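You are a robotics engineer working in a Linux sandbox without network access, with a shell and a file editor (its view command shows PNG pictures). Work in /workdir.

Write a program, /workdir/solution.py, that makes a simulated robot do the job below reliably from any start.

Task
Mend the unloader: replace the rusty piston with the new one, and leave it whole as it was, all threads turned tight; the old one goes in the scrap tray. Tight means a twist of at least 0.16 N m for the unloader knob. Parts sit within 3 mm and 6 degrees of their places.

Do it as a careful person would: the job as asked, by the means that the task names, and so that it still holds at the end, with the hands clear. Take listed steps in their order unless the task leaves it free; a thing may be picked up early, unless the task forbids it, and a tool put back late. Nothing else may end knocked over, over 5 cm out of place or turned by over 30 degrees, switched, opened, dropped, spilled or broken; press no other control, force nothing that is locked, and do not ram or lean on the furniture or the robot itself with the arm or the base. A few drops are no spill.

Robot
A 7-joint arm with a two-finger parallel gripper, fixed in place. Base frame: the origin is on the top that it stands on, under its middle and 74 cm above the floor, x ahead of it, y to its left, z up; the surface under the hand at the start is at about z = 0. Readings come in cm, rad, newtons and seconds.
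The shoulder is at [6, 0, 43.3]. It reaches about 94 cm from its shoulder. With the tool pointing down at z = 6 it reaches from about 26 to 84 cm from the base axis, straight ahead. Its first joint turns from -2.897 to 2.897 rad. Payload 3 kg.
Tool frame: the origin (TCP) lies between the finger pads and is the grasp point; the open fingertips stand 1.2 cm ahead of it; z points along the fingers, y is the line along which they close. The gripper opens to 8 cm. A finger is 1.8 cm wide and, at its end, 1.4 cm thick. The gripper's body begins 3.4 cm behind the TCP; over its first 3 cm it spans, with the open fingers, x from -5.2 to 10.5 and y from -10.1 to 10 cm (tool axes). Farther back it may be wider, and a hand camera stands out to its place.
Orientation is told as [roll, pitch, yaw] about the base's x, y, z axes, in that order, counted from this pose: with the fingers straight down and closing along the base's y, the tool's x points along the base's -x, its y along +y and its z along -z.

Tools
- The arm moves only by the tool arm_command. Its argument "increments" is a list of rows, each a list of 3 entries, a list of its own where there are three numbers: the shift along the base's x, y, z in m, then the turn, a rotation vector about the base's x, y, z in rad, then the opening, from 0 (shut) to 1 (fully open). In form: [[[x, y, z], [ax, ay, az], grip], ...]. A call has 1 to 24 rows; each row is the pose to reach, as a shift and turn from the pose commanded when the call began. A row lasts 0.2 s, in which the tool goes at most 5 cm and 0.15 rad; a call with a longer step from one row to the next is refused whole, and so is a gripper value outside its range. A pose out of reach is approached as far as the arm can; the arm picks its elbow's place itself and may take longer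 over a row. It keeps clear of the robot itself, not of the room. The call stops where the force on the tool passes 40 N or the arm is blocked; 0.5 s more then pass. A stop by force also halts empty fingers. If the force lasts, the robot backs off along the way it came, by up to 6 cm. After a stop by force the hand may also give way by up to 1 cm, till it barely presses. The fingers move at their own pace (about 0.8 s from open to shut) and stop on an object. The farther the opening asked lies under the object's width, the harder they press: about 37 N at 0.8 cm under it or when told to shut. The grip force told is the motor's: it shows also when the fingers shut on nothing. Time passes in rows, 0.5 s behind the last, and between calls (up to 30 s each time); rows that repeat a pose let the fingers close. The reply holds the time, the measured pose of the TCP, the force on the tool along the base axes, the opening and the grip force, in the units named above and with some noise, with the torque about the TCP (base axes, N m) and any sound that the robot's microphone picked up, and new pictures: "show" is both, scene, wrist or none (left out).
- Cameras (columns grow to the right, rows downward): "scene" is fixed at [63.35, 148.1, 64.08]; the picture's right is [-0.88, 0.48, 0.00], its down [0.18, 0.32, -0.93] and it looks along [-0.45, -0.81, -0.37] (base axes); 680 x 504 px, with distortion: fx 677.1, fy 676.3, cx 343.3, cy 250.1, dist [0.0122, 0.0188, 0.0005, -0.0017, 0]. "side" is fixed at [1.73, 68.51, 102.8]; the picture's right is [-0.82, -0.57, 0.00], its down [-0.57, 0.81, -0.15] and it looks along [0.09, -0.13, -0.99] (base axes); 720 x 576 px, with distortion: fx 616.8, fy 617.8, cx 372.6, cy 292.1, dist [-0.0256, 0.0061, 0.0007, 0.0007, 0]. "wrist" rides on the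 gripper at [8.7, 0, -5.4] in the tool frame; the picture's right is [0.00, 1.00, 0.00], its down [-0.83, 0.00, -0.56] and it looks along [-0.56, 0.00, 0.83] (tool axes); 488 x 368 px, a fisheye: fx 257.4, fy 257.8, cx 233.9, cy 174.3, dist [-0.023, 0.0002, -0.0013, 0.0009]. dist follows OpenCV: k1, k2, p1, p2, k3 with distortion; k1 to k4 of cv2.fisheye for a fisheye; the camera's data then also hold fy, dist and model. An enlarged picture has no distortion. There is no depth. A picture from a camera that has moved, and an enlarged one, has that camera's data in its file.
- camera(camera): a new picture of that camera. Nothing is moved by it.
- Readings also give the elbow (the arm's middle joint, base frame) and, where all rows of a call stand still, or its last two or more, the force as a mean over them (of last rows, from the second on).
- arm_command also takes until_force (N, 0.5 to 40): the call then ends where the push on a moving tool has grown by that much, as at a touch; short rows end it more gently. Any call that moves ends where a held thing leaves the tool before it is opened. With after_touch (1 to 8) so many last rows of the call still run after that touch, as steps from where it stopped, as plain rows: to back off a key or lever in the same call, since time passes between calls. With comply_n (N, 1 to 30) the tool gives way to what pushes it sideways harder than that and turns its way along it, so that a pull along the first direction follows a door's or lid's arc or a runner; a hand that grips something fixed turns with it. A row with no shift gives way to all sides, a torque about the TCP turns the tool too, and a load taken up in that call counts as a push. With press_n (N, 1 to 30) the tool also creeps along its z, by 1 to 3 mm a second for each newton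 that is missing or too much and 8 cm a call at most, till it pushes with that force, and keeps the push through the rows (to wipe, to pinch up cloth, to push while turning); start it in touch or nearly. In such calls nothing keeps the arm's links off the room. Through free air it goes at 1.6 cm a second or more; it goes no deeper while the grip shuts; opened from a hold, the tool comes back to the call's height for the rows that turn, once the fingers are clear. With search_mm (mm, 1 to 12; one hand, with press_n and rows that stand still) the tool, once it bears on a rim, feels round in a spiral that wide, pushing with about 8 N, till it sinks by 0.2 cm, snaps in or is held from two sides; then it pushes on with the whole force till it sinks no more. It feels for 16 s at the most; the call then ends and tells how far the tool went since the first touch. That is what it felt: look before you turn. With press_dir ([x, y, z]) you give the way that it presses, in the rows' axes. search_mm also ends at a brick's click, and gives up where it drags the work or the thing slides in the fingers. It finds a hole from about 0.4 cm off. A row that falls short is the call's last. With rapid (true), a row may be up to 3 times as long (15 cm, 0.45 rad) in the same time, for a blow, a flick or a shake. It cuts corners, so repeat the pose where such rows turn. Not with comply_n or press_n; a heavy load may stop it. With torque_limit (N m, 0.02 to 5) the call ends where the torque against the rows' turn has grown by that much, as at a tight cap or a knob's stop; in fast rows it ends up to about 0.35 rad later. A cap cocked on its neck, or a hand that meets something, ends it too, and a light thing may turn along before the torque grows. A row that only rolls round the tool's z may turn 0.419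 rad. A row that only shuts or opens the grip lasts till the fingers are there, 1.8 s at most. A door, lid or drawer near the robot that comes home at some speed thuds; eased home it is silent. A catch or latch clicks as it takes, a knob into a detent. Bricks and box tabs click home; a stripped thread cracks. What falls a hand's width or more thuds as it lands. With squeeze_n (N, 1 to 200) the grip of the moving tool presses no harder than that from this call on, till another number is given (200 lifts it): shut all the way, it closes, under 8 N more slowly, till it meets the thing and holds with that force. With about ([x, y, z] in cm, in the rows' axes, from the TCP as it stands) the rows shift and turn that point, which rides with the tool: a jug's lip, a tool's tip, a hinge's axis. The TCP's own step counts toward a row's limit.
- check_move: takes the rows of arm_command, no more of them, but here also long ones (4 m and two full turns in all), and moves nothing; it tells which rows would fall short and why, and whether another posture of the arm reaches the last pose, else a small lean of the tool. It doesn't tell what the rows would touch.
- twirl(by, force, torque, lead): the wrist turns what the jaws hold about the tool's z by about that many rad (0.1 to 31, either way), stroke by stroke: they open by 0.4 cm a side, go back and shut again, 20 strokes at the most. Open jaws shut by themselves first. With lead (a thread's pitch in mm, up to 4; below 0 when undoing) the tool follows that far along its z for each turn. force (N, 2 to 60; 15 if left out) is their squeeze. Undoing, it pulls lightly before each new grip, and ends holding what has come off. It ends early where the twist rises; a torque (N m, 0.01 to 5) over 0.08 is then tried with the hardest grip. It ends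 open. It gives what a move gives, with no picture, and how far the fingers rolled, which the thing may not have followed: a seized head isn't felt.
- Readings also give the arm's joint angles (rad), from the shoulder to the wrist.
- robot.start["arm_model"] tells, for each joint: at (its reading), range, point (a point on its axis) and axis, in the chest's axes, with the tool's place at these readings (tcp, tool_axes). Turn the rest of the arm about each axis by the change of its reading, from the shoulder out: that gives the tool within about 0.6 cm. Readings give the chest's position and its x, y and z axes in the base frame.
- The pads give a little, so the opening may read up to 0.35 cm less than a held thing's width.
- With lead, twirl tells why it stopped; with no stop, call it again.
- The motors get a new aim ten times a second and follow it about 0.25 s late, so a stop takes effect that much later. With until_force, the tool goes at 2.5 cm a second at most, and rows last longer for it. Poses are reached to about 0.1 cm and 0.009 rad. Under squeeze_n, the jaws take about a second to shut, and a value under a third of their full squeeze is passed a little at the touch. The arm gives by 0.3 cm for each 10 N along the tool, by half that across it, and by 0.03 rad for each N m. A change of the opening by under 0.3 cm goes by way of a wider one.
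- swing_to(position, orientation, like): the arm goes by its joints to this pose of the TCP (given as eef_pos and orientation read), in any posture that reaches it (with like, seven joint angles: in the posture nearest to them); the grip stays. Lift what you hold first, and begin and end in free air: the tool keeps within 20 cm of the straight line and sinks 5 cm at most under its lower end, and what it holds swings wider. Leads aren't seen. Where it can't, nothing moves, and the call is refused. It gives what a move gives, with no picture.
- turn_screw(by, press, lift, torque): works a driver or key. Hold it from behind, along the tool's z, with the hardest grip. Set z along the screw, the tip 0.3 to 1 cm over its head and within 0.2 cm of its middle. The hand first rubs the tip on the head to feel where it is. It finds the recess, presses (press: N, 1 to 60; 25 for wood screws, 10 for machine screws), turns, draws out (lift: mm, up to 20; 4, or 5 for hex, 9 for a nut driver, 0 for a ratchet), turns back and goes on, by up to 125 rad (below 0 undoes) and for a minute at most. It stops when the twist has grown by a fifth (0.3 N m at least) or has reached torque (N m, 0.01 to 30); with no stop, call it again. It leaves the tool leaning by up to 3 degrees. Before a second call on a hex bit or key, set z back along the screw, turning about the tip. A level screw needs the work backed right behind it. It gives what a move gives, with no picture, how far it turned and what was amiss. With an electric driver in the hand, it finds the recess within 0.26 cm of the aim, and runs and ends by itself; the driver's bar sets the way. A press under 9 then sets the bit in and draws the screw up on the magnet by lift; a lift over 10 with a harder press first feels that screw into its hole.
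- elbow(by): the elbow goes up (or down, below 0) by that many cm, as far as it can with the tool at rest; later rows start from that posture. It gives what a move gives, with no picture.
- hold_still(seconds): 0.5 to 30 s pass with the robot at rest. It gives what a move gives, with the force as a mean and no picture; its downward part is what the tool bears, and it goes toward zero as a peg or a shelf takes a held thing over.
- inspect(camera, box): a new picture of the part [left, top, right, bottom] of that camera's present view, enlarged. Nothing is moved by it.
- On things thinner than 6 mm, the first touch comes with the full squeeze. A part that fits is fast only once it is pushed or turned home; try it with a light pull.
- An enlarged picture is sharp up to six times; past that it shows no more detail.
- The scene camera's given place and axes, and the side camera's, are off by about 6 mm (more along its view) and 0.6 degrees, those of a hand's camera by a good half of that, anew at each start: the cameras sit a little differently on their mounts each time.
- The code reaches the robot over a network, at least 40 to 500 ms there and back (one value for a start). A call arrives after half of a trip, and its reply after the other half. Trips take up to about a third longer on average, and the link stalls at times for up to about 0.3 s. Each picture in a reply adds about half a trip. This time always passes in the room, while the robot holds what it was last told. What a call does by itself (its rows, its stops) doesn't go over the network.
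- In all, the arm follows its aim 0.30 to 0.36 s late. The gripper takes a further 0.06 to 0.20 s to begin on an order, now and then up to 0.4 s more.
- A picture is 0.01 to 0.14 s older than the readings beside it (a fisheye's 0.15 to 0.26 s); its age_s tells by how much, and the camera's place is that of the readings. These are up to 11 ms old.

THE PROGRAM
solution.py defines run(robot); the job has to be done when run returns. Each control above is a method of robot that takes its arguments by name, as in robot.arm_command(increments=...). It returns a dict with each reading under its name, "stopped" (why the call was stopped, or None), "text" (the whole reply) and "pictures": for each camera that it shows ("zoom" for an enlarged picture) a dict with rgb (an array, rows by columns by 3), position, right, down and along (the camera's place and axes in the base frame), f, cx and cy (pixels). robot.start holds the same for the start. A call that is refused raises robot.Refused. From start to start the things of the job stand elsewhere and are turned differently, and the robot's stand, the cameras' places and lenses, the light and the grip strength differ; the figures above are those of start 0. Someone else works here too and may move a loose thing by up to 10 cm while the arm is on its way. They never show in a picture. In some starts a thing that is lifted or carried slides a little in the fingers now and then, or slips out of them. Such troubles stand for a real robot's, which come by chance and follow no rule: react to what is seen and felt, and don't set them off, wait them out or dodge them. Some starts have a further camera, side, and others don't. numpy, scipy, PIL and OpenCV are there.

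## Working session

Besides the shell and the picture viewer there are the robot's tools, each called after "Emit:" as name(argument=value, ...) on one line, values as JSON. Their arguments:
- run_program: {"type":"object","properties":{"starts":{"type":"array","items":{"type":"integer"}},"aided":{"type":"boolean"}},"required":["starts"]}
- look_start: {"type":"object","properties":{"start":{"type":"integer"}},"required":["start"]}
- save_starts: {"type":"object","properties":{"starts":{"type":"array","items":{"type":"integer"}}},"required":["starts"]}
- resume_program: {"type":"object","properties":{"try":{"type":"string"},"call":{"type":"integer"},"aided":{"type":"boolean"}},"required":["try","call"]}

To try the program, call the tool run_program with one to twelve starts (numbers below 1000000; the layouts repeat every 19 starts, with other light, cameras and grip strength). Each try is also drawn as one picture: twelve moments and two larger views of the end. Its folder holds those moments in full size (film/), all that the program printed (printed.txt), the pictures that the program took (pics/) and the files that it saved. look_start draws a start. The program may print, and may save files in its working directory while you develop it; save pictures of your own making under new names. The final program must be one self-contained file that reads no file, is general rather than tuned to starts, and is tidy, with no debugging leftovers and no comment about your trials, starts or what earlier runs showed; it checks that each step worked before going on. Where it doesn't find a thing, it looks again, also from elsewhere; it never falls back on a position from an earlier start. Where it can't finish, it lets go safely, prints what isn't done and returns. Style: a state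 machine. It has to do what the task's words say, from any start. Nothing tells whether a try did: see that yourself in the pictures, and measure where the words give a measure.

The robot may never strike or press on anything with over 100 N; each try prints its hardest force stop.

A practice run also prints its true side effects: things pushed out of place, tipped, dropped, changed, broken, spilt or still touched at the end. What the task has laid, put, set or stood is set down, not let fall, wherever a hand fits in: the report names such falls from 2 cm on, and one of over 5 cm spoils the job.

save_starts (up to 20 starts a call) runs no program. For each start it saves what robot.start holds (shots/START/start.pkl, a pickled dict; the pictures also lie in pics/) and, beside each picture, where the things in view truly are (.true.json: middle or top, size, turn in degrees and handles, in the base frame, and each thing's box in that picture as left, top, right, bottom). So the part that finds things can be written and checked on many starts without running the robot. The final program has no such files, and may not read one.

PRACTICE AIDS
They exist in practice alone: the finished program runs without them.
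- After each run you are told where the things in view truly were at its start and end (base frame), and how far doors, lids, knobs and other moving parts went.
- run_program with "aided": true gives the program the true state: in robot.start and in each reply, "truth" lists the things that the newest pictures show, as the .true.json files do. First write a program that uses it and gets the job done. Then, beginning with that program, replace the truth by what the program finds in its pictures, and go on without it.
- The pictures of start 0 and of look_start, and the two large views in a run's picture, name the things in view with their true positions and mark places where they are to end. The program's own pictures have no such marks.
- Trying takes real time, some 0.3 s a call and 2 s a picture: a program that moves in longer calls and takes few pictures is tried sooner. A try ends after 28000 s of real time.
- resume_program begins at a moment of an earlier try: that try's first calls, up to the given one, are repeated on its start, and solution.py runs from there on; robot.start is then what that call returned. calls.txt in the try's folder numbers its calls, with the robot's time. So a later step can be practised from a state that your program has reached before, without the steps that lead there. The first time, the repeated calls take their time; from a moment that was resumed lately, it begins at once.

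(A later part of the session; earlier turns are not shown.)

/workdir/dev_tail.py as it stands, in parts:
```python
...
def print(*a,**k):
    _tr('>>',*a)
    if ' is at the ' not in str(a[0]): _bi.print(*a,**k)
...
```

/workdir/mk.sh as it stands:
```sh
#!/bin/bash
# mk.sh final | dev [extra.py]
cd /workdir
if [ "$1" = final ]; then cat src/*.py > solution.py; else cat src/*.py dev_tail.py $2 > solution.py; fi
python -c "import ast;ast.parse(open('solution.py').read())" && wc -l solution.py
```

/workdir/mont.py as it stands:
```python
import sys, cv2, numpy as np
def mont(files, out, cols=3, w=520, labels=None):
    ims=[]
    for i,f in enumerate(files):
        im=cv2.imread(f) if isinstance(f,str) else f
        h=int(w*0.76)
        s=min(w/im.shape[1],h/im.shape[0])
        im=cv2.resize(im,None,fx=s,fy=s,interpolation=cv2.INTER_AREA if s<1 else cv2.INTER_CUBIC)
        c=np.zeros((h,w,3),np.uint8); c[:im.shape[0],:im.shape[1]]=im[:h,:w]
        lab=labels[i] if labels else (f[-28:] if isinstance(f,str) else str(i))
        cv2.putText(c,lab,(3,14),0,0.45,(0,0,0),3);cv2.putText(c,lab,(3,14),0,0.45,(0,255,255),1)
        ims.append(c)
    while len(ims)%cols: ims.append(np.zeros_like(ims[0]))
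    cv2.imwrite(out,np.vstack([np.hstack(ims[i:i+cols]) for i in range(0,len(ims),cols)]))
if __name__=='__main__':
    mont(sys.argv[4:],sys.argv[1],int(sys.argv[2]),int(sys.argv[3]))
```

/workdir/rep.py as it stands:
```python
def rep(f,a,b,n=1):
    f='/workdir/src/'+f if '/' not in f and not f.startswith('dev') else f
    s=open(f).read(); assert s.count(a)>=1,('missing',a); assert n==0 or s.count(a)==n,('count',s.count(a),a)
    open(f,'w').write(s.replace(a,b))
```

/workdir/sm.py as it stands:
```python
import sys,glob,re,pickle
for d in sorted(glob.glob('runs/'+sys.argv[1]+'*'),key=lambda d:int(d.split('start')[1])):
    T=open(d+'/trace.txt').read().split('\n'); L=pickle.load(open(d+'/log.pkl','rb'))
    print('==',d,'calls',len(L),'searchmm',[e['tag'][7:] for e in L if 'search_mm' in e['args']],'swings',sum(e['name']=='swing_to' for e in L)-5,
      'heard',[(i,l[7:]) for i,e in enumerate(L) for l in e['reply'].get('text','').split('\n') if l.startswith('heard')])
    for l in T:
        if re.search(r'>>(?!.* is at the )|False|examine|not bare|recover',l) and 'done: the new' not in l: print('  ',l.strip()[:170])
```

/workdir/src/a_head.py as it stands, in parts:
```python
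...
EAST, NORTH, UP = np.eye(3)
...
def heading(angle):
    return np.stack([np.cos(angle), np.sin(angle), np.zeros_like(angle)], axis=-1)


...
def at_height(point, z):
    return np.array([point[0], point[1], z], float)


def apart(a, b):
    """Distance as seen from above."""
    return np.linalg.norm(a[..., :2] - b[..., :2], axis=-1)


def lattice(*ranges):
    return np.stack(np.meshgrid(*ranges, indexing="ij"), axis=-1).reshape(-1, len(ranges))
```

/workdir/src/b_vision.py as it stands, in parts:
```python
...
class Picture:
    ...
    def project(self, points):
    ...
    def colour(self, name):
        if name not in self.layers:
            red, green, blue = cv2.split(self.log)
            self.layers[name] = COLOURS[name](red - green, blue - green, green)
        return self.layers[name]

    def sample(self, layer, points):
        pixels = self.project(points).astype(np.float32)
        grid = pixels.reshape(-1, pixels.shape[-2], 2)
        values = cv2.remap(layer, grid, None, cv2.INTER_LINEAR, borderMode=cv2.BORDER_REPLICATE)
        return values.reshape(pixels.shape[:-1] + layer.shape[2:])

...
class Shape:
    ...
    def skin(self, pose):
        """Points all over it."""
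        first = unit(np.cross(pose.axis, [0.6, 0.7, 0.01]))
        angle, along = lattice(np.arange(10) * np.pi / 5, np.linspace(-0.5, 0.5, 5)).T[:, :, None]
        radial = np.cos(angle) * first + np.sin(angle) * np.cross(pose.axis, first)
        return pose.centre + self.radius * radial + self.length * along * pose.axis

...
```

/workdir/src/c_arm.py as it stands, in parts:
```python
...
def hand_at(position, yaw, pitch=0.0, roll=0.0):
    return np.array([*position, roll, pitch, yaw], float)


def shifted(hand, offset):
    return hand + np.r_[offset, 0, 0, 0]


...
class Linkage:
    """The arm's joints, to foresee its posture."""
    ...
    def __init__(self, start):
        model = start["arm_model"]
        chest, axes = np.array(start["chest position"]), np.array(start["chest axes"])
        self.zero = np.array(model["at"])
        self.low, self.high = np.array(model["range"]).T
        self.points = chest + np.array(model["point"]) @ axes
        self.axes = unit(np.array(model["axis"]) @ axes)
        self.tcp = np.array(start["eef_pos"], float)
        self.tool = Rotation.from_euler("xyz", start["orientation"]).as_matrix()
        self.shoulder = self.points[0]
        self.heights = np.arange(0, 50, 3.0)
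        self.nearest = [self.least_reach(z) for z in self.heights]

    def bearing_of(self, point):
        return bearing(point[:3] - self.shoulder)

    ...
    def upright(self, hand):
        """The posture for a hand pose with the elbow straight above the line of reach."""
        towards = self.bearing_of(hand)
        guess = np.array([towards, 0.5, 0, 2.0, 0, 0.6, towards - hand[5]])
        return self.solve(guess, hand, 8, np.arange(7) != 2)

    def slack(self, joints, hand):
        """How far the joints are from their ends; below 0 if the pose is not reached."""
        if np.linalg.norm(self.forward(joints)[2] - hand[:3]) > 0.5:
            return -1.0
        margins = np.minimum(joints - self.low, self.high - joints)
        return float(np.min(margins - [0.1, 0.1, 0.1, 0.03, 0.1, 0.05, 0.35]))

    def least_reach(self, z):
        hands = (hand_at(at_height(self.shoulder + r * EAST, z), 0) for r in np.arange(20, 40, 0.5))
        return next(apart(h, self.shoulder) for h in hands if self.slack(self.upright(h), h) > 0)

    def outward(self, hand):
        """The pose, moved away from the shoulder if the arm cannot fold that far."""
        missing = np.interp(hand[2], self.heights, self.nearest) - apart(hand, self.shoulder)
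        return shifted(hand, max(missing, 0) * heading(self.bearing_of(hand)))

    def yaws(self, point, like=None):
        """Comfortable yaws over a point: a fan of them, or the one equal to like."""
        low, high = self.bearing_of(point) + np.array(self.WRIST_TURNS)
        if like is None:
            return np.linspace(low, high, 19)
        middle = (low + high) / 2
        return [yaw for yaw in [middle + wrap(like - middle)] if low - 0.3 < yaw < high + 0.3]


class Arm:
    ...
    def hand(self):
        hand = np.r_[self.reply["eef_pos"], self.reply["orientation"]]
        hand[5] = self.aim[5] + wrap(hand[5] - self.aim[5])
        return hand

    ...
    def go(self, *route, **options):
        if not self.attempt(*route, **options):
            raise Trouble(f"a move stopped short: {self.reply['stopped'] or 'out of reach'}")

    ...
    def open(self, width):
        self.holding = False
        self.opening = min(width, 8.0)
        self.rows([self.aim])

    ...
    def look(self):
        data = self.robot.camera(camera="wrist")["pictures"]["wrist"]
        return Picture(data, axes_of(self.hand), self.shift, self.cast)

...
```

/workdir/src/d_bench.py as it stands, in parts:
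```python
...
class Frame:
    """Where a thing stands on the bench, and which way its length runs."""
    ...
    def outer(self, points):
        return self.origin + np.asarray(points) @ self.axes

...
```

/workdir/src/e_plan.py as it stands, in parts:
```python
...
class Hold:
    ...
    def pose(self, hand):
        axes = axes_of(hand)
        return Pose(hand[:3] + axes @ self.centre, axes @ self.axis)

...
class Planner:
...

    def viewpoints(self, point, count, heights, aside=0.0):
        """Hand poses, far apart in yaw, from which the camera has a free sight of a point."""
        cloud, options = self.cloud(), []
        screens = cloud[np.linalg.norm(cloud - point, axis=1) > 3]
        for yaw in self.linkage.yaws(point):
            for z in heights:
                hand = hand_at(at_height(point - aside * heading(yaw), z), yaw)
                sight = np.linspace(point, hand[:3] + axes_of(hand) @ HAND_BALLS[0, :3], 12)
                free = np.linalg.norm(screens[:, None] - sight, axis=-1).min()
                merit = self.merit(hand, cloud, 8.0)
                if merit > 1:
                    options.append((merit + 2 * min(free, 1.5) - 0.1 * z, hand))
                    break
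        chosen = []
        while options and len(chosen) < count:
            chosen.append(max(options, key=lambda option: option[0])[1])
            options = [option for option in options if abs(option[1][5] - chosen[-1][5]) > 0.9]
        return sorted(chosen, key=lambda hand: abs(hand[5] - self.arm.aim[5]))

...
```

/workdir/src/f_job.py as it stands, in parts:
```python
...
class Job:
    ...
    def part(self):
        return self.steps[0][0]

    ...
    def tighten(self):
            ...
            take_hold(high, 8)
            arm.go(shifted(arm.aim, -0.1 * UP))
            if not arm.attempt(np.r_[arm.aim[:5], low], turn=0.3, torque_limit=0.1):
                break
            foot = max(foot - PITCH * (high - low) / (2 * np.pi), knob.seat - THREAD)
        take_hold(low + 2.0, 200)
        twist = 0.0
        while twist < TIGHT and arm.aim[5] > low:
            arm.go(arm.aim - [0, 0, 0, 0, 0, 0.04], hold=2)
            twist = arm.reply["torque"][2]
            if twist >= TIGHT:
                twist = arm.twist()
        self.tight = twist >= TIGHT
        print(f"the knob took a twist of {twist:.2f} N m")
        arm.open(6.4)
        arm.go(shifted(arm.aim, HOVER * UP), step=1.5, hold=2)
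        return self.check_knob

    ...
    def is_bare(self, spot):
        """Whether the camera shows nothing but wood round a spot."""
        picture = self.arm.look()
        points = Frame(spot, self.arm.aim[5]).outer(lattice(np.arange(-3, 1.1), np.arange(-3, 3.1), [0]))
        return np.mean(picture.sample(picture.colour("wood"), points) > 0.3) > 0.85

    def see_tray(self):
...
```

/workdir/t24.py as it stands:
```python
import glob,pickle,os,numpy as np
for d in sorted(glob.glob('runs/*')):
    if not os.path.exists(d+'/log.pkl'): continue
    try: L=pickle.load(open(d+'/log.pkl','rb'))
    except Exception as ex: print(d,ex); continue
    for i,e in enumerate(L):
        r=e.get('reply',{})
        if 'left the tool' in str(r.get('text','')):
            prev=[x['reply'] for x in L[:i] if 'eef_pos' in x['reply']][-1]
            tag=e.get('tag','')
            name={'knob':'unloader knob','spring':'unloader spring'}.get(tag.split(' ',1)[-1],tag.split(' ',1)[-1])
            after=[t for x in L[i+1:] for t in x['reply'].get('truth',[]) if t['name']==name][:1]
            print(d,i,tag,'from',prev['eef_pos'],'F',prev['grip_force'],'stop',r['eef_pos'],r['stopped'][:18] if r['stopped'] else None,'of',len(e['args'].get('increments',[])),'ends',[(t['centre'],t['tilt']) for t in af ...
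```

```bash
cd /workdir && cat > p1.py <<'E'
from rep import rep
rep('f_job.py','''        """Whether the camera shows nothing but wood round a spot."""
        picture = self.arm.look()
        points = Frame(spot, self.arm.aim[5]).outer(lattice(np.arange(-3, 1.1), np.arange(-3, 3.1), [0]))
        return np.mean(picture.sample(picture.colour("wood"), points) > 0.3) > 0.85
''','''        """Whether the camera shows nothing but wood round a spot, as far as the load doesn't hide it."""
        picture, hold = self.arm.look(), self.hold
        points = spot + lattice(np.arange(-3, 3.1), np.arange(-3, 3.1), [0])
        load = picture.project(hold.part.shape.skin(hold.pose(self.arm.hand)))
        points = points[picture.project(points)[:, 1] < load[:, 1].min() - 8]
        return len(points) < 6 or np.sum(picture.sample(picture.colour("wood"), points) < 0.3) < 6
''')
rep('f_job.py','''            arm.go(arm.aim - [0, 0, 0, 0, 0, 0.04], hold=2)
''','''            arm.go(arm.aim - [0, 0, 0, 0, 0, 0.04 if twist < 0.12 else 0.018], hold=2)
''')
rep('c_arm.py','''        self.nearest = [self.least_reach(z) for z in self.heights]
''','''        self.nearest = [self.first_reach(z, np.arange(20, 40, 0.5)) for z in self.heights]
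        self.farthest = [self.first_reach(z, np.arange(86, 60, -1.0)) for z in self.heights]
''')
rep('c_arm.py','''    def least_reach(self, z):
        hands = (hand_at(at_height(self.shoulder + r * EAST, z), 0) for r in np.arange(20, 40, 0.5))
        return next(apart(h, self.shoulder) for h in hands if self.slack(self.upright(h), h) > 0)
''','''    def first_reach(self, z, distances):
        """The first of these distances from the shoulder that the hand reaches, pointing down."""
        hands = (hand_at(at_height(self.shoulder + r * EAST, z), 0) for r in distances)
        return next(apart(h, self.shoulder) for h in hands if self.slack(self.upright(h), h) > 0)
''')
rep('c_arm.py','''    def yaws(self, point, like=None):''','''    def within(self, hand):
        """The pose, moved along the line of reach till the arm is neither folded nor stretched."""
        excess = apart(hand, self.shoulder) + 2 - np.interp(hand[2], self.heights, self.farthest)
        return self.outward(shifted(hand, -max(excess, 0) * heading(self.bearing_of(hand))))

    def yaws(self, point, like=None):''')
rep('e_plan.py','def viewpoints(self, point, count, heights, aside=0.0):','def viewpoints(self, point, count, heights):')
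rep('e_plan.py','hand = hand_at(at_height(point - aside * heading(yaw), z), yaw)','hand = self.linkage.within(hand_at(at_height(point, z), yaw))')
E
python p1.py && cat > t26.py <<'E'
from dv import *
L=load('runs/017_start27')
import pickle
st=pickle.load(open('shots/8/start.pkl','rb'))
t=time.time(); K=Linkage(st); print(time.time()-t); print(K.heights,np.array(K.nearest),np.array(K.farthest),K.shoulder)
for pitch in (-0.56,0,0.4,0.88):
  for yaw in (0,np.pi):
    rs=[r for r in np.arange(70,92,0.5) if K.slack(K.upright(h:=hand_at((K.shoulder[0]+r,0,1.6),yaw,pitch)),h)>0]
    print(pitch,yaw,rs[-1:] )
E
python t26.py
```

```text
0.4324963092803955
[ 0.  3.  6.  9. 12. 15. 18. 21. 24. 27. 30. 33. 36. 39. 42. 45. 48.] [26.  24.5 24.  26.5 28.5 30.  31.  31.5 31.5 31.  30.  28.5 27.  24.  20.  20.  20. ] [77. 78. 79. 79. 80. 80. 81. 81. 81. 81. 80. 80. 79. 79. 78. 77. 76.] [ 5.99  0.03 43.3 ]
-0.56 0 [np.float64(84.0)]
-0.56 3.141592653589793 []
0 0 [np.float64(78.0)]
0 3.141592653589793 [np.float64(78.0)]
0.4 0 []
0.4 3.141592653589793 [np.float64(83.0)]
0.88 0 []
0.88 3.141592653589793 [np.float64(82.5)]
```

```bash
cd /workdir && cat > x2.py <<'E'
DROP_P,DROP_MAX=0.4,2
def DEV(L,job):
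    rng=np.random.default_rng(int(L.start['pictures']['wrist']['rgb'].astype(np.int64).sum())%100000)
    st={'n':0}
    def hook(name,k):
        if name!='arm_command' or not job.arm.holding or st['n']>=DROP_MAX: return k
        if L.tag.split(' ')[0] not in('put_on_bench','put_in_tray','insert'): return k
        rows=k['increments']
        if len(k)>1 or len(rows)<7 or np.linalg.norm(rows[-1][0])<0.06 or rng.random()>DROP_P: return k
        st['n']+=1
        j=int(rng.integers(0,min(len(rows)-1,13)))
        rows=[list(r) for r in rows]
        while len(rows)<min(24,j+12): rows.append(list(rows[-1]))
        for i in range(j,j+3): rows[i]=[rows[i][0],rows[i][1],min(1,(job.arm.width+0.7)/8)]
        print('INJECT',L.tag,'at',job.arm.aim[:3]+100*np.array(rows[j][0]),'row',j,'of',len(k['increments']))
        k['increments']=rows
        return k
    L.hook=hook
E
./mk.sh dev x2.py
```

```text
1629 solution.py
```

Emit:
run_program(starts=[0,1,2,3,4,5,6,7,8,12,21,22], aided=true)

```text
start 0: the program ran to its end; ended at 808 s after 551 calls; force stops 0; side effects: none; picture: runs/018_start0/film.png
truly, at the start (base frame, cm): new piston middle [4.2, 58.8, 2.5], turned -85.0 degrees; unloader knob middle [13.5, 50.2, 9.7], turned -135.0 degrees; scrap top [3.2, 37.1, 0.4], turned -138.0 degrees; unloader leaflet middle [40.2, 25.8, 13.3], turned -135.0 degrees; scrap tray middle [3.2, 37.1, 1.6], turned -138.0 degrees; manifold nut middle [35.4, 65.3, 1.0], turned 90.0 degrees; manifold nut middle [31.1, 69.9, 1.0], turned 65.0 degrees
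truly, at the end (base frame, cm): new piston middle [4.2, 58.8, 2.5], turned -85.0 degrees; unloader spring middle [22.5, 69.0, 1.0], turned 154.0 degrees; unloader knob middle [22.1, 39.7, 2.9], turned -17.0 degrees; rusty piston middle [13.5, 50.2, 7.9], turned -135.0 degrees; scrap top [3.2, 37.1, 0.4], turned -138.0 degrees; water seal middle [39.3, 69.2, 0.5], turned 50.0 degrees; seal housing middle [35.1, 73.9, 0.6], turned 50.0 degrees; manifold nut middle [35.4, 65.3, 1.0], turned 90.0 degrees; manifold nut middle [31.1, 69.9, 1.0], turned 65.0 degrees; water seal middle [43.4, 73.3, 0.5], turned 93.0 degrees; pump manifold middle [48.5, 66.1, 2.6], turned -132.0 degrees; seal housing middle [39.2, 78.0, 0.6], turned 93.0 degrees; water seal middle [47.5, 77.4, 0.5], turned 62.0 degrees; seal housing middle [43.3, 82.1, 0.6], turned 62.0 degrees; pump leaflet middle [81.3, 67.2, 13.3], turned -135.0 degrees
INJECT put_on_bench knob at [21.52 40.14 15.93] row 6 of 11
put_on_bench: the part left the fingers
INJECT put_on_bench spring at [14.87 54.82 14.09] row 1 of 10
put_on_bench: the part left the fingers
pick_up: no free way there
pick_up: no free way there
pick_up: no free way there
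pick_up: no free way there
pick_up: no free way there
pick_up: no free way there
pick_up: no free way there
pick_up: no free way there
pick_up: no free way there
pick_up: no free way there
pick_up: no free way there
pick_up: no free way there
pick_up: no free way there
stopped, as the spring would not go to the bench; not done: spring to the bench, rusty piston to the tray, new piston to the unloader, spring to the unloader, knob to the unloader, tightening the knob

start 1: the program ran to its end; ended at 673 s after 378 calls; force stops 0; side effects: none; picture: runs/018_start1/film.png
truly, at the start (base frame, cm): new piston middle [59.4, 12.6, 2.5], turned 71.0 degrees; unloader knob middle [50.0, 26.0, 9.7], turned 180.0 degrees; scrap top [33.5, 24.0, 0.4], turned 177.0 degrees; scrap tray middle [33.5, 24.0, 1.6], turned 177.0 degrees
truly, at the end (base frame, cm): new piston middle [50.0, 26.0, 7.9], turned 127.0 degrees; unloader knob middle [50.0, 26.0, 9.7], turned -52.0 degrees; rusty piston middle [33.6, 24.1, 2.9], turned 177.0 degrees; scrap top [33.5, 24.0, 0.4], turned 177.0 degrees; scrap tray middle [33.5, 24.0, 1.6], turned 177.0 degrees; manifold nut middle [76.4, 27.5, 1.0], turned 20.0 degrees; manifold nut middle [76.2, 21.2, 1.0], turned 45.0 degrees; unloader leaflet middle [41.2, -6.5, 13.3], turned -165.0 degrees; seal housing middle [82.1, 27.5, 0.6], turned 5.0 degrees; water seal middle [81.7, 21.2, 0.5], turned 5.0 degrees; pump manifold middle [86.0, 12.5, 2.6], turned -177.0 degrees; water seal middle [87.5, 21.2, 0.5], turned 48.0 degrees; seal housing middle [87.9, 27.5, 0.6], turned 48.0 degrees
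INJECT put_on_bench knob at [50.07 37.97 11.6 ] row 7 of 10
put_on_bench: the part left the fingers
INJECT put_on_bench knob at [40.6  37.07 11.67] row 3 of 22
put_on_bench: the part left the fingers
the knob took a twist of 0.98 N m
done: the new piston is in, the knob is tight and the rusty piston is in the tray

start 2: the program ran to its end; ended at 785 s after 438 calls; force stops 0; side effects: none; picture: runs/018_start2/film.png
truly, at the start (base frame, cm): new piston middle [23.1, -55.1, 2.5], turned 62.0 degrees; unloader knob middle [16.0, -45.0, 9.7], turned 90.0 degrees; scrap top [14.0, -28.5, 0.4], turned 87.0 degrees; manifold nut middle [17.5, -71.4, 1.0], turned -70.0 degrees; unloader leaflet middle [-8.4, -44.5, 13.3], turned 78.0 degrees; manifold nut middle [11.2, -71.2, 1.0], turned -45.0 degrees; scrap tray middle [14.0, -28.5, 1.6], turned 87.0 degrees; seal housing middle [17.5, -77.1, 0.6], turned -85.0 degrees; water seal middle [11.2, -76.7, 0.5], turned -85.0 degrees
truly, at the end (base frame, cm): new piston middle [16.0, -45.0, 7.9], turned 43.0 degrees; unloader knob middle [16.0, -45.0, 9.7], turned -122.0 degrees; rusty piston middle [14.3, -28.3, 2.9], turned 26.0 degrees; scrap top [14.0, -28.5, 0.4], turned 87.0 degrees; unloader leaflet middle [-8.4, -44.5, 13.3], turned 78.0 degrees; scrap tray middle [14.0, -28.5, 1.6], turned 87.0 degrees; manifold nut middle [17.5, -71.4, 1.0], turned -70.0 degrees; manifold nut middle [11.2, -71.2, 1.0], turned -45.0 degrees; seal housing middle [17.5, -77.1, 0.6], turned -85.0 degrees; water seal middle [11.2, -76.7, 0.5], turned -85.0 degrees; pump manifold middle [2.5, -81.0, 2.6], turned 93.0 degrees; water seal middle [11.2, -82.5, 0.5], turned -42.0 degrees; seal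 housing middle [17.5, -82.9, 0.6], turned -42.0 degrees
INJECT put_on_bench knob at [ 19.03 -44.99  18.1 ] row 0 of 9
put_on_bench: the part left the fingers
lift: a move stopped short: stopped in row 2: the force on the tool changed by as much as was asked; the commanded pose now lies on the row's line, as far along as the tool got
INJECT insert spring at [ 15.95 -45.05  14.57] row 8 of 11
insert: the part left the fingers
the knob took a twist of 0.54 N m
done: the new piston is in, the knob is tight and the rusty piston is in the tray

start 3: the program ran to its end; ended at 540 s after 354 calls; force stops 0; side effects: none; picture: runs/018_start3/film.png
truly, at the start (base frame, cm): new piston middle [4.0, -61.3, 2.5], turned 158.0 degrees; unloader knob middle [11.0, -45.0, 9.7], turned 90.0 degrees; scrap top [9.0, -28.5, 0.4], turned 87.0 degrees; scrap tray middle [9.0, -28.5, 1.6], turned 87.0 degrees
truly, at the end (base frame, cm): new piston middle [11.0, -45.0, 7.9], turned 157.0 degrees; unloader knob middle [11.0, -45.0, 9.7], turned -124.0 degrees; rusty piston middle [9.0, -28.3, 2.9], turned 90.0 degrees; scrap top [9.0, -28.5, 0.4], turned 87.0 degrees; scrap tray middle [9.0, -28.5, 1.6], turned 87.0 degrees; unloader leaflet middle [-20.1, -44.9, 13.3], turned 94.0 degrees; manifold nut middle [12.5, -71.4, 1.0], turned -70.0 degrees; manifold nut middle [6.2, -71.2, 1.0], turned -45.0 degrees; seal housing middle [12.5, -77.1, 0.6], turned -85.0 degrees; water seal middle [6.2, -76.7, 0.5], turned -85.0 degrees; pump manifold middle [-2.5, -81.0, 2.6], turned 93.0 degrees; water seal middle [6.2, -82.5, 0.5], turned -42.0 degrees; seal housing middle [12.5, -82.9, 0.6], turned -42.0 degrees
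INJECT put_on_bench spring at [ 12.04 -44.97  14.01] row 0 of 16
put_on_bench: the part left the fingers
INJECT put_on_bench spring at [ 23.07 -45.     9.21] row 7 of 10
put_on_bench: the part left the fingers
the knob has slid by 1.0 cm and 0.24 rad in the fingers
the knob took a twist of 0.56 N m
done: the new piston is in, the knob is tight and the rusty piston is in the tray

start 4: the program ran to its end; ended at 682 s after 455 calls; force stops 0; side effects: none; picture: runs/018_start4/film.png
truly, at the start (base frame, cm): new piston middle [39.9, 59.7, 2.5], turned -21.0 degrees; unloader knob middle [41.7, 50.2, 9.7], turned -135.0 degrees; scrap top [31.5, 37.1, 0.4], turned -138.0 degrees; scrap tray middle [31.5, 37.1, 1.6], turned -138.0 degrees; unloader leaflet middle [53.9, 28.2, 13.3], turned -127.0 degrees
truly, at the end (base frame, cm): new piston middle [41.7, 50.2, 7.9], turned -20.0 degrees; unloader knob middle [41.7, 50.2, 9.7], turned 27.0 degrees; rusty piston middle [31.5, 37.1, 2.9], turned 157.0 degrees; scrap top [31.5, 37.1, 0.4], turned -138.0 degrees; scrap tray middle [31.5, 37.1, 1.6], turned -138.0 degrees; unloader leaflet middle [53.9, 28.2, 13.3], turned -127.0 degrees; manifold nut middle [59.3, 69.9, 1.0], turned 65.0 degrees; manifold nut middle [63.7, 65.3, 1.0], turned 90.0 degrees; seal housing middle [63.4, 73.9, 0.6], turned 50.0 degrees; water seal middle [67.5, 69.2, 0.5], turned 50.0 degrees; pump manifold middle [76.7, 66.1, 2.6], turned -132.0 degrees; water seal middle [71.6, 73.3, 0.5], turned 93.0 degrees; seal housing middle [67.5, 78.1, 0.6], turned 93.0 degrees
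INJECT put_on_bench knob at [30.61 51.82 18.1 ] row 3 of 10
put_on_bench: the part left the fingers
INJECT put_on_bench spring at [38.95 49.93 14.1 ] row 0 of 11
put_on_bench: the part left the fingers
insert: the part left the fingers
the knob took a twist of 0.64 N m
done: the new piston is in, the knob is tight and the rusty piston is in the tray

start 5: the program ran to its end; ended at 709 s after 400 calls; force stops 0; side effects: none; picture: runs/018_start5/film.png
truly, at the start (base frame, cm): new piston middle [71.5, -13.8, 2.5], turned -49.0 degrees; unloader knob middle [57.3, -20.5, 9.7], turned 135.0 degrees; scrap top [44.2, -10.2, 0.4], turned 132.0 degrees; unloader leaflet middle [39.6, -49.0, 13.3], turned 131.0 degrees
truly, at the end (base frame, cm): new piston middle [57.3, -20.5, 7.9], turned 76.0 degrees; unloader knob middle [57.3, -20.5, 9.7], turned -89.0 degrees; rusty piston middle [44.0, -10.4, 2.9], turned 72.0 degrees; scrap top [44.2, -10.2, 0.4], turned 132.0 degrees; scrap tray middle [44.2, -10.2, 1.6], turned 132.0 degrees; manifold nut middle [77.0, -38.1, 1.0], turned -25.0 degrees; manifold nut middle [72.4, -42.4, 1.0], turned 0.0 degrees; unloader leaflet middle [39.6, -49.0, 13.3], turned 131.0 degrees; seal housing middle [81.1, -42.1, 0.6], turned -40.0 degrees; water seal middle [76.3, -46.3, 0.5], turned -40.0 degrees; pump manifold middle [73.2, -55.5, 2.6], turned 138.0 degrees; seal housing middle [85.2, -46.2, 0.6], turned 3.0 degrees; water seal middle [80.4, -50.4, 0.5], turned 3.0 degrees
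lift: the part left the fingers
INJECT insert new piston at [ 57.35 -20.55  14.16] row 8 of 11
insert: the part left the fingers
the knob took a twist of 0.62 N m
done: the new piston is in, the knob is tight and the rusty piston is in the tray

start 6: the program ran to its end; ended at 923 s after 582 calls; force stops 0; side effects: none; picture: runs/018_start6/film.png
truly, at the start (base frame, cm): new piston middle [57.0, -27.6, 2.5], turned 100.0 degrees; unloader knob middle [53.7, -16.9, 9.7], turned 135.0 degrees; scrap top [40.7, -6.7, 0.4], turned 132.0 degrees; scrap tray middle [40.7, -6.7, 1.6], turned 132.0 degrees
truly, at the end (base frame, cm): new piston middle [53.8, -17.0, 7.9], turned 149.0 degrees; unloader knob middle [53.7, -16.9, 9.7], turned -81.0 degrees; rusty piston middle [40.8, -6.8, 2.9], turned 62.0 degrees; scrap top [40.7, -6.7, 0.4], turned 132.0 degrees; unloader leaflet middle [33.2, -29.8, 13.3], turned 150.0 degrees; scrap tray middle [40.7, -6.7, 1.6], turned 132.0 degrees; manifold nut middle [73.5, -34.5, 1.0], turned -25.0 degrees; manifold nut middle [68.9, -38.9, 1.0], turned 0.0 degrees; seal housing middle [77.5, -38.6, 0.6], turned -40.0 degrees; water seal middle [72.8, -42.8, 0.5], turned -40.0 degrees; pump manifold middle [69.7, -51.9, 2.6], turned 138.0 degrees; water seal middle [76.9, -46.9, 0.5], turned 3.0 degrees; seal housing middle [81.6, -42.7, 0.6], turned 3.0 degrees
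INJECT put_on_bench spring at [ 69.71 -16.98  11.65] row 6 of 10
put_on_bench: the part left the fingers
INJECT put_on_bench spring at [75.59 -8.96  8.62] row 1 of 21
put_on_bench: the part left the fingers
insert: the part left the fingers
the spring has slid by 0.1 cm and 0.17 rad in the fingers
the spring has slid by 1.4 cm and 0.02 rad in the fingers
put_on_bench: the part left the fingers
put_on_bench: the part left the fingers
insert: the part left the fingers
the knob took a twist of 0.42 N m
done: the new piston is in, the knob is tight and the rusty piston is in the tray

start 7: the program ran to its end; ended at 619 s after 344 calls; force stops 0; side effects: none; picture: runs/018_start7/film.png
truly, at the start (base frame, cm): new piston middle [40.6, 66.7, 2.5], turned 165.0 degrees; unloader knob middle [41.7, 50.2, 9.7], turned -135.0 degrees; scrap top [31.5, 37.1, 0.4], turned -138.0 degrees; unloader leaflet middle [69.3, 29.9, 13.3], turned -121.0 degrees
truly, at the end (base frame, cm): new piston middle [41.7, 50.2, 7.9], turned 165.0 degrees; unloader knob middle [41.7, 50.2, 9.7], turned 7.0 degrees; rusty piston middle [31.3, 36.6, 2.9], turned 158.0 degrees; scrap top [31.5, 37.1, 0.4], turned -138.0 degrees; scrap tray middle [31.5, 37.1, 1.6], turned -138.0 degrees; manifold nut middle [59.3, 69.9, 1.0], turned 65.0 degrees; manifold nut middle [63.7, 65.3, 1.0], turned 90.0 degrees; unloader leaflet middle [69.3, 29.9, 13.3], turned -121.0 degrees; seal housing middle [63.4, 73.9, 0.6], turned 50.0 degrees; water seal middle [67.5, 69.2, 0.5], turned 50.0 degrees; pump manifold middle [76.7, 66.1, 2.6], turned -132.0 degrees; water seal middle [71.6, 73.3, 0.5], turned 93.0 degrees; seal housing middle [67.5, 78.1, 0.6], turned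 93.0 degrees
INJECT put_in_tray rusty piston at [31.56 36.67  8.45] row 11 of 14
put_in_tray: the part left the fingers
the knob took a twist of 0.54 N m
done: the new piston is in, the knob is tight and the rusty piston is in the tray

start 8: the program ran to its end; ended at 612 s after 388 calls; force stops 0; side effects: none; picture: runs/018_start8/film.png
truly, at the start (base frame, cm): new piston middle [75.2, 21.6, 2.5], turned 90.0 degrees; unloader knob middle [60.0, 11.0, 9.7], turned 180.0 degrees; scrap top [43.5, 9.0, 0.4], turned 177.0 degrees; trigger lock middle [18.4, 62.0, 1.0], turned 85.0 degrees
truly, at the end (base frame, cm): new piston middle [60.0, 11.0, 7.9], turned 90.0 degrees; unloader knob middle [60.0, 11.0, 9.7], turned 108.0 degrees; rusty piston middle [43.4, 9.0, 2.9], turned -123.0 degrees; scrap top [43.5, 9.0, 0.4], turned 177.0 degrees; scrap tray middle [43.5, 9.0, 1.6], turned 177.0 degrees; manifold nut middle [86.4, 12.5, 1.0], turned 20.0 degrees; manifold nut middle [86.2, 6.2, 1.0], turned 45.0 degrees; unloader leaflet middle [46.6, -20.8, 13.3], turned -170.0 degrees; seal housing middle [92.1, 12.5, 0.6], turned 5.0 degrees; water seal middle [91.7, 6.2, 0.5], turned 5.0 degrees; pump manifold middle [96.0, -2.5, 2.6], turned -177.0 degrees; water seal middle [97.5, 6.2, 0.5], turned 48.0 degrees; seal housing middle [97.9, 12.5, 0.6], turned 48.0 degrees
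INJECT put_on_bench knob at [60.07 19.96 18.1 ] row 2 of 9
put_on_bench: the part left the fingers
INJECT put_on_bench spring at [74.06  8.96  9.28] row 6 of 9
put_on_bench: the part left the fingers
the knob took a twist of 0.42 N m
done: the new piston is in, the knob is tight and the rusty piston is in the tray

start 12: the program ran to its end; ended at 985 s after 490 calls; force stops 0; side effects: none; picture: runs/018_start12/film.png
truly, at the start (base frame, cm): new piston middle [54.9, 5.6, 2.5], turned 65.0 degrees; unloader knob middle [40.0, 16.0, 9.7], turned 180.0 degrees; scrap top [23.5, 14.0, 0.4], turned 177.0 degrees; manifold nut middle [66.4, 17.5, 1.0], turned 20.0 degrees; manifold nut middle [66.2, 11.2, 1.0], turned 45.0 degrees; unloader leaflet middle [39.5, -11.5, 13.3], turned 172.0 degrees; seal housing middle [72.1, 17.5, 0.6], turned 5.0 degrees; water seal middle [71.7, 11.2, 0.5], turned 5.0 degrees; scrap tray middle [23.5, 14.0, 1.6], turned 177.0 degrees; pump manifold middle [76.0, 2.5, 2.6], turned -177.0 degrees; seal housing middle [77.9, 17.5, 0.6], turned 48.0 degrees; water seal middle [77.5, 11.2, 0.5], turned 48.0 degrees
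truly, at the end (base frame, cm): new piston middle [40.0, 16.0, 7.9], turned 56.0 degrees; unloader knob middle [40.0, 16.0, 9.7], turned 34.0 degrees; rusty piston middle [26.8, 13.8, 2.9], turned 175.0 degrees; scrap top [23.5, 14.0, 0.4], turned 177.0 degrees; scrap tray middle [23.5, 14.0, 1.6], turned 177.0 degrees; unloader leaflet middle [39.5, -11.5, 13.3], turned 172.0 degrees; manifold nut middle [66.4, 17.5, 1.0], turned 20.0 degrees; manifold nut middle [66.2, 11.2, 1.0], turned 45.0 degrees; seal housing middle [72.1, 17.5, 0.6], turned 5.0 degrees; water seal middle [71.7, 11.2, 0.5], turned 5.0 degrees; pump manifold middle [76.0, 2.5, 2.6], turned -177.0 degrees; water seal middle [77.5, 11.2, 0.5], turned 48.0 degrees; seal housing middle [77.9, 17.5, 0.6], turned 48.0 degrees
the knob has slid by 0.4 cm and 0.08 rad in the fingers
put_on_bench: the part left the fingers
INJECT put_on_bench spring at [54.22 21.16  9.27] row 10 of 22
put_on_bench: the part left the fingers
the knob has slid by 1.9 cm and 0.03 rad in the fingers
INJECT insert knob at [37.96 27.92 15.64] row 2 of 12
insert: the part left the fingers
the knob took a twist of 0.59 N m
done: the new piston is in, the knob is tight and the rusty piston is in the tray

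start 21: the program ran to its end; ended at 660 s after 400 calls; force stops 0; side effects: none; picture: runs/018_start21/film.png
truly, at the start (base frame, cm): new piston middle [23.1, -55.1, 2.5], turned 62.0 degrees; unloader knob middle [16.0, -45.0, 9.7], turned 90.0 degrees; scrap top [14.0, -28.5, 0.4], turned 87.0 degrees; scrap tray middle [14.0, -28.5, 1.6], turned 87.0 degrees
truly, at the end (base frame, cm): new piston middle [16.0, -45.0, 7.9], turned 61.0 degrees; unloader knob middle [16.0, -45.0, 9.7], turned -123.0 degrees; rusty piston middle [13.7, -28.4, 2.9], turned 148.0 degrees; scrap top [14.0, -28.5, 0.4], turned 87.0 degrees; unloader leaflet middle [-8.4, -44.5, 13.3], turned 78.0 degrees; scrap tray middle [14.0, -28.5, 1.6], turned 87.0 degrees; manifold nut middle [17.5, -71.4, 1.0], turned -70.0 degrees; manifold nut middle [11.2, -71.2, 1.0], turned -45.0 degrees; seal housing middle [17.5, -77.1, 0.6], turned -85.0 degrees; water seal middle [11.2, -76.7, 0.5], turned -85.0 degrees; pump manifold middle [2.5, -81.0, 2.6], turned 93.0 degrees; water seal middle [11.2, -82.5, 0.5], turned -42.0 degrees; seal housing middle [17.5, -82.9, 0.6], turned -42.0 degrees
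INJECT put_on_bench knob at [ 27.96 -45.08  11.6 ] row 7 of 10
put_on_bench: the part left the fingers
INJECT put_on_bench spring at [ 11.93 -59.1    9.15] row 6 of 9
put_on_bench: the part left the fingers
the knob took a twist of 0.45 N m
done: the new piston is in, the knob is tight and the rusty piston is in the tray

start 22: the program ran to its end; ended at 944 s after 577 calls; force stops 0; side effects: none; picture: runs/018_start22/film.png
truly, at the start (base frame, cm): new piston middle [4.0, -61.3, 2.5], turned 158.0 degrees; unloader knob middle [11.0, -45.0, 9.7], turned 90.0 degrees; scrap top [9.0, -28.5, 0.4], turned 87.0 degrees; unloader leaflet middle [-20.1, -44.9, 13.3], turned 94.0 degrees
truly, at the end (base frame, cm): new piston middle [11.0, -45.0, 7.9], turned 4.0 degrees; unloader knob middle [11.0, -45.0, 9.7], turned -142.0 degrees; rusty piston middle [9.0, -28.5, 2.9], turned 89.0 degrees; scrap top [9.0, -28.5, 0.4], turned 87.0 degrees; scrap tray middle [9.0, -28.5, 1.6], turned 87.0 degrees; unloader leaflet middle [-20.1, -44.9, 13.3], turned 94.0 degrees; manifold nut middle [12.5, -71.4, 1.0], turned -70.0 degrees; manifold nut middle [6.2, -71.2, 1.0], turned -45.0 degrees; seal housing middle [12.5, -77.1, 0.6], turned -85.0 degrees; water seal middle [6.2, -76.7, 0.5], turned -85.0 degrees; pump manifold middle [-2.5, -81.0, 2.6], turned 93.0 degrees; seal housing middle [12.5, -82.9, 0.6], turned -42.0 degrees; water seal middle [6.2, -82.5, 0.5], turned -42.0 degrees
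INJECT insert new piston at [ 10.93 -44.95  14.18] row 9 of 11
insert: the part left the fingers
INJECT put_on_bench spring at [ 27.39 -51.21   6.42] row 0 of 15
put_on_bench: the part left the fingers
pick_up: the spring is not between the fingers
the knob took a twist of 0.42 N m
done: the new piston is in, the knob is tight and the rusty piston is in the tray
```

```bash
cd /workdir && python t24.py | grep 018; python sm.py 018 | cut -c1-150 | grep -v "confirm False" | head -150
```

```text
runs/018_start12 151 put_on_bench spring from [54.1, 17.96, 8.87] F 13.4 stop [54.09, 18.15, 3.26] stopped in row 4:  of 4 ends [([54.0, 19.7, 1.0], 90)]
runs/018_start12 198 put_on_bench spring from [54.3, 23.79, 3.67] F 13.4 stop [54.27, 22.72, 9.23] stopped in row 8:  of 22 ends [([54.2, 23.8, 1.0], 90)]
runs/018_start4 226 insert spring from [21.78, 48.3, 3.87] F 12.7 stop [29.0, 48.91, 14.57] stopped in row 9:  of 13 ends [([20.5, 45.0, 1.0], 90)]
runs/018_start5 177 lift rusty piston from [57.3, -20.6, 9.31] F 20.7 stop [57.26, -20.64, 12.69] stopped in row 9:  of 11 ends [([57.3, -20.5, 7.9], 0)]
runs/018_start6 249 insert spring from [68.12, -22.61, 3.9] F 13.5 stop [65.12, -21.59, 14.68] stopped in row 7:  of 12 ends [([69.1, -20.3, 1.0], 90)]
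runs/018_start6 326 put_on_bench spring from [65.89, -25.45, 3.32] F 13.5 stop [68.64, -19.5, 8.68] stopped in row 8:  of 10 ends [([67.0, -27.7, 1.0], 90)]
runs/018_start6 404 put_on_bench spring from [64.21, -26.77, 9.22] F 13.8 stop [64.2, -26.69, 3.36] stopped in row 4:  of 4 ends [([67.1, -24.6, 1.0], 90)]
runs/018_start6 442 insert spring from [69.94, -17.59, 3.9] F 14.0 stop [63.24, -17.35, 14.65] stopped in row 9:  of 12 ends [([69.8, -17.5, 1.4], 0)]
== runs/018_start0 calls 552 searchmm [] swings 0 heard [(135, 'thud'), (154, 'thud')]
   >> INJECT put_on_bench knob at [21.52 40.14 15.93] row 6 of 11
   >> put_on_bench: the part left the fingers
   [136 t194] recover knob
   >> INJECT put_on_bench spring at [14.87 54.82 14.09] row 1 of 10
   >> put_on_bench: the part left the fingers
   [155 t226] recover spring
   169 examine False [15.18 51.89  1.8 ] ax[0.77 0.64 0.  ] s0.48 | true [22.5, 69.0, 1.0] tilt 90 yaw 154.0
   179 examine False [15.17 52.09  1.8 ] ax[-0.74 -0.67  0.  ] s0.51 | true [22.5, 69.0, 1.0] tilt 90 yaw 154.0
   191 examine True [39.18 77.76  0.82] ax[-0.75 -0.44  0.5 ] s0.34 | true [22.5, 69.0, 1.0] tilt 90 yaw 154.0
   >> pick_up: no free way there
   [193 t292] recover spring
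   214 examine False None | true [22.5, 69.0, 1.0] tilt 90 yaw 154.0
   221 examine False None | true [22.5, 69.0, 1.0] tilt 90 yaw 154.0
   235 examine True [43.13 81.31  0.88] ax[-0.56 -0.54  0.63] s0.41 | true [22.5, 69.0, 1.0] tilt 90 yaw 154.0
   >> pick_up: no free way there
   [237 t359] recover spring
   257 examine True [43.11 81.33  0.92] ax[-0.57 -0.54  0.62] s0.40 | true [22.5, 69.0, 1.0] tilt 90 yaw 154.0
   >> pick_up: no free way there
   [259 t390] recover spring
   280 examine True [43.14 81.39  0.8 ] ax[-0.56 -0.55  0.61] s0.42 | true [22.5, 69.0, 1.0] tilt 90 yaw 154.0
   >> pick_up: no free way there
   [282 t421] recover spring
   301 examine False None | true [22.5, 69.0, 1.0] tilt 90 yaw 154.0
   307 examine False None | true [22.5, 69.0, 1.0] tilt 90 yaw 154.0
   313 examine False None | true [22.5, 69.0, 1.0] tilt 90 yaw 154.0
   329 examine True [43.45 81.4   0.69] ax[-0.26 -0.73  0.64] s0.44 | true [22.5, 69.0, 1.0] tilt 90 yaw 154.0
   >> pick_up: no free way there
   [331 t488] recover spring
   353 examine True [43.38 81.31  0.75] ax[-0.35 -0.7   0.62] s0.40 | true [22.5, 69.0, 1.0] tilt 90 yaw 154.0
   >> pick_up: no free way there
   [355 t522] recover spring
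   377 examine True [43.43 81.26  0.85] ax[-0.33 -0.73  0.6 ] s0.39 | true [22.5, 69.0, 1.0] tilt 90 yaw 154.0
   >> pick_up: no free way there
   [379 t557] recover spring
   401 examine True [43.13 81.27  0.84] ax[-0.53 -0.62  0.58] s0.34 | true [22.5, 69.0, 1.0] tilt 90 yaw 154.0
   >> pick_up: no free way there
   [403 t591] recover spring
   423 examine False None | true [22.5, 69.0, 1.0] tilt 90 yaw 154.0
   429 examine False None | true [22.5, 69.0, 1.0] tilt 90 yaw 154.0
   435 examine False None | true [22.5, 69.0, 1.0] tilt 90 yaw 154.0
   451 examine True [43.18 81.41  0.75] ax[-0.53 -0.61  0.59] s0.35 | true [22.5, 69.0, 1.0] tilt 90 yaw 154.0
   >> pick_up: no free way there
   [453 t663] recover spring
   475 examine True [43.17 81.35  0.73] ax[-0.5  -0.64  0.58] s0.35 | true [22.5, 69.0, 1.0] tilt 90 yaw 154.0
   >> pick_up: no free way there
   [477 t694] recover spring
   499 examine True [43.44 81.32  0.78] ax[-0.32 -0.74  0.6 ] s0.39 | true [22.5, 69.0, 1.0] tilt 90 yaw 154.0
   >> pick_up: no free way there
   [501 t728] recover spring
   522 examine True [43.39 81.32  0.76] ax[-0.34 -0.71  0.62] s0.40 | true [22.5, 69.0, 1.0] tilt 90 yaw 154.0
   >> pick_up: no free way there
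   [524 t763] recover spring
   545 examine True [43.35 81.35  0.73] ax[-0.34 -0.7   0.62] s0.40 | true [22.5, 69.0, 1.0] tilt 90 yaw 154.0
   >> pick_up: no free way there
   [547 t797] recover spring
   >> stopped, as the spring would not go to the bench; not done: spring to the bench, rusty piston to the tray, new piston to the unloader, spring to
== runs/018_start1 calls 379 searchmm [] swings 0 heard [(123, 'thud')]
   >> INJECT put_on_bench knob at [50.07 37.97 11.6 ] row 7 of 10
   >> put_on_bench: the part left the fingers
   [124 t216] recover knob
   135 examine True [39.52 36.98  2.93] ax[ 0.  0. -1.] s0.59 | true [39.4, 37.0, 2.9] tilt 180 yaw -121.0
   >> INJECT put_on_bench knob at [40.6  37.07 11.67] row 3 of 22
   >> put_on_bench: the part left the fingers
   [148 t268] recover knob
   159 examine True [45.85 36.26  2.11] ax[-0.99  0.17 -0.01] s0.69 | true [45.7, 36.3, 2.1] tilt 90 yaw -100.0
   >> the knob took a twist of 0.98 N m
== runs/018_start2 calls 439 searchmm ['new piston'] swings 0 heard []
   >> INJECT put_on_bench knob at [ 19.03 -44.99  18.1 ] row 0 of 9
   >> put_on_bench: the part left the fingers
   [135 t238] recover knob
   >> lift: a move stopped short: stopped in row 2: the force on the tool changed by as much as was asked; the commanded pose now lies on the row's li
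   [151 t268] recover knob
   >> INJECT insert spring at [ 15.95 -45.05  14.57] row 8 of 11
   >> insert: the part left the fingers
   [231 t413] recover spring
   243 examine True [ 10.37 -58.08   1.08] ax[0.1  0.99 0.  ] s0.68 | true [10.3, -58.1, 1.0] tilt 90 yaw -6.0
   268 examine True [ 16.01 -59.16   1.07] ax[ 0.62 -0.79  0.  ] s0.72 | true [15.9, -59.2, 1.0] tilt 90 yaw 39.0
   >> the knob took a twist of 0.54 N m
== runs/018_start3 calls 355 searchmm ['new piston'] swings 0 heard []
   >> INJECT put_on_bench spring at [ 12.04 -44.97  14.01] row 0 of 16
   >> put_on_bench: the part left the fingers
   [147 t219] recover spring
   >> INJECT put_on_bench spring at [ 23.07 -45.     9.21] row 7 of 10
   >> put_on_bench: the part left the fingers
   [163 t249] recover spring
   >> the knob has slid by 1.0 cm and 0.24 rad in the fingers
   >> the knob took a twist of 0.56 N m
== runs/018_start4 calls 456 searchmm ['new piston'] swings 0 heard [(130, 'thud')]
   >> INJECT put_on_bench knob at [30.61 51.82 18.1 ] row 3 of 10
   >> put_on_bench: the part left the fingers
   [131 t183] recover knob
   >> INJECT put_on_bench spring at [38.95 49.93 14.1 ] row 0 of 11
   >> put_on_bench: the part left the fingers
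   [149 t214] recover spring
   >> insert: the part left the fingers
   [227 t336] recover spring
   238 examine True [20.59 45.02  1.03] ax[-0.34 -0.94  0.02] s0.72 | true [20.5, 45.0, 1.0] tilt 90 yaw 159.0
   264 examine True [31.8  64.32  1.06] ax[0.55 0.84 0.01] s0.73 | true [31.7, 64.3, 1.0] tilt 90 yaw 147.0
   289 examine True [25.73 61.67  1.07] ax[-0.99  0.11  0.01] s0.69 | true [25.7, 61.6, 1.0] tilt 90 yaw 82.0
   >> the knob took a twist of 0.64 N m
== runs/018_start5 calls 401 searchmm ['new piston'] swings 0 heard []
   >> lift: the part left the fingers
   [178 t304] recover rusty piston
   >> INJECT insert new piston at [ 57.35 -20.55  14.16] row 8 of 11
   >> insert: the part left the fingers
   [212 t369] recover new piston
   226 examine True [58.68  1.8   0.88] ax[-0.93 -0.37 -0.  ] s0.68 | true [58.6, 1.8, 0.9] tilt 90 yaw -68.0
   >> the knob took a twist of 0.62 N m
== runs/018_start6 calls 583 searchmm [] swings 0 heard [(143, 'thud')]
   >> INJECT put_on_bench spring at [ 69.71 -16.98  11.65] row 6 of 10
   >> put_on_bench: the part left the fingers
   [144 t213] recover spring
   155 examine True [75.49 -9.13  1.04] ax[0.53 0.85 0.02] s0.71 | true [75.5, -9.1, 1.0] tilt 90 yaw 148.0
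   >> INJECT put_on_bench spring at [75.59 -8.96  8.62] row 1 of 21
   >> put_on_bench: the part left the fingers
   [168 t257] recover spring
   179 examine True [77.26 -6.5   1.03] ax[-0.54 -0.84  0.02] s0.70 | true [77.2, -6.4, 1.0] tilt 90 yaw 148.0
   >> insert: the part left the fingers
   [250 t386] recover spring
   261 examine True [ 69.12 -20.32   1.04] ax[0.18 0.98 0.04] s0.67 | true [69.1, -20.3, 1.0] tilt 90 yaw 168.0
   >> the spring has slid by 0.1 cm and 0.17 rad in the fingers
   287 examine True [ 69.51 -17.22   1.03] ax[ 0.77 -0.64  0.01] s0.71 | true [69.5, -17.2, 1.0] tilt 90 yaw 50.0
   >> the spring has slid by 1.4 cm and 0.02 rad in the fingers
   314 examine True [ 65.79 -25.56   1.01] ax[0.86 0.51 0.01] s0.67 | true [65.8, -25.5, 1.0] tilt 90 yaw -59.0
   >> put_on_bench: the part left the fingers
   [327 t518] recover spring
   338 examine True [ 67.03 -27.78   1.01] ax[0.89 0.45 0.01] s0.72 | true [67.0, -27.7, 1.0] tilt 90 yaw 117.0
   365 examine True [ 69.81 -17.36   1.04] ax[1.   0.01 0.01] s0.72 | true [69.8, -17.3, 1.0] tilt 90 yaw 91.0
   390 examine True [ 69.82 -17.04   1.03] ax[ 0.89 -0.45  0.  ] s0.71 | true [69.8, -17.0, 1.0] tilt 90 yaw 63.0
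   >> put_on_bench: the part left the fingers
   [405 t649] recover spring
   416 examine True [ 67.03 -24.67   1.06] ax[0.8  0.6  0.01] s0.67 | true [67.1, -24.6, 1.0] tilt 90 yaw -53.0
   >> insert: the part left the fingers
   [443 t713] recover spring
   >> the knob took a twist of 0.42 N m
== runs/018_start7 calls 345 searchmm ['new piston'] swings 0 heard []
   >> INJECT put_in_tray rusty piston at [31.56 36.67  8.45] row 11 of 14
   >> put_in_tray: the part left the fingers
   [163 t296] recover rusty piston
   >> the knob took a twist of 0.54 N m
== runs/018_start8 calls 389 searchmm ['new piston'] swings 0 heard [(139, 'thud'), (184, 'thud')]
   >> INJECT put_on_bench knob at [60.07 19.96 18.1 ] row 2 of 9
   >> put_on_bench: the part left the fingers
   [140 t210] recover knob
   151 examine True [52.81 18.42  2.13] ax[-1.    0.09  0.  ] s0.66 | true [52.8, 18.5, 2.1] tilt 90 yaw -95.0
   >> INJECT put_on_bench spring at [74.06  8.96  9.28] row 6 of 9
   >> put_on_bench: the part left the fingers
   [185 t293] recover spring
   196 examine True [74.16  8.77  1.4 ] ax[0. 0. 1.] s0.67 | true [74.2, 8.8, 1.4] tilt 0 yaw 177.0
```

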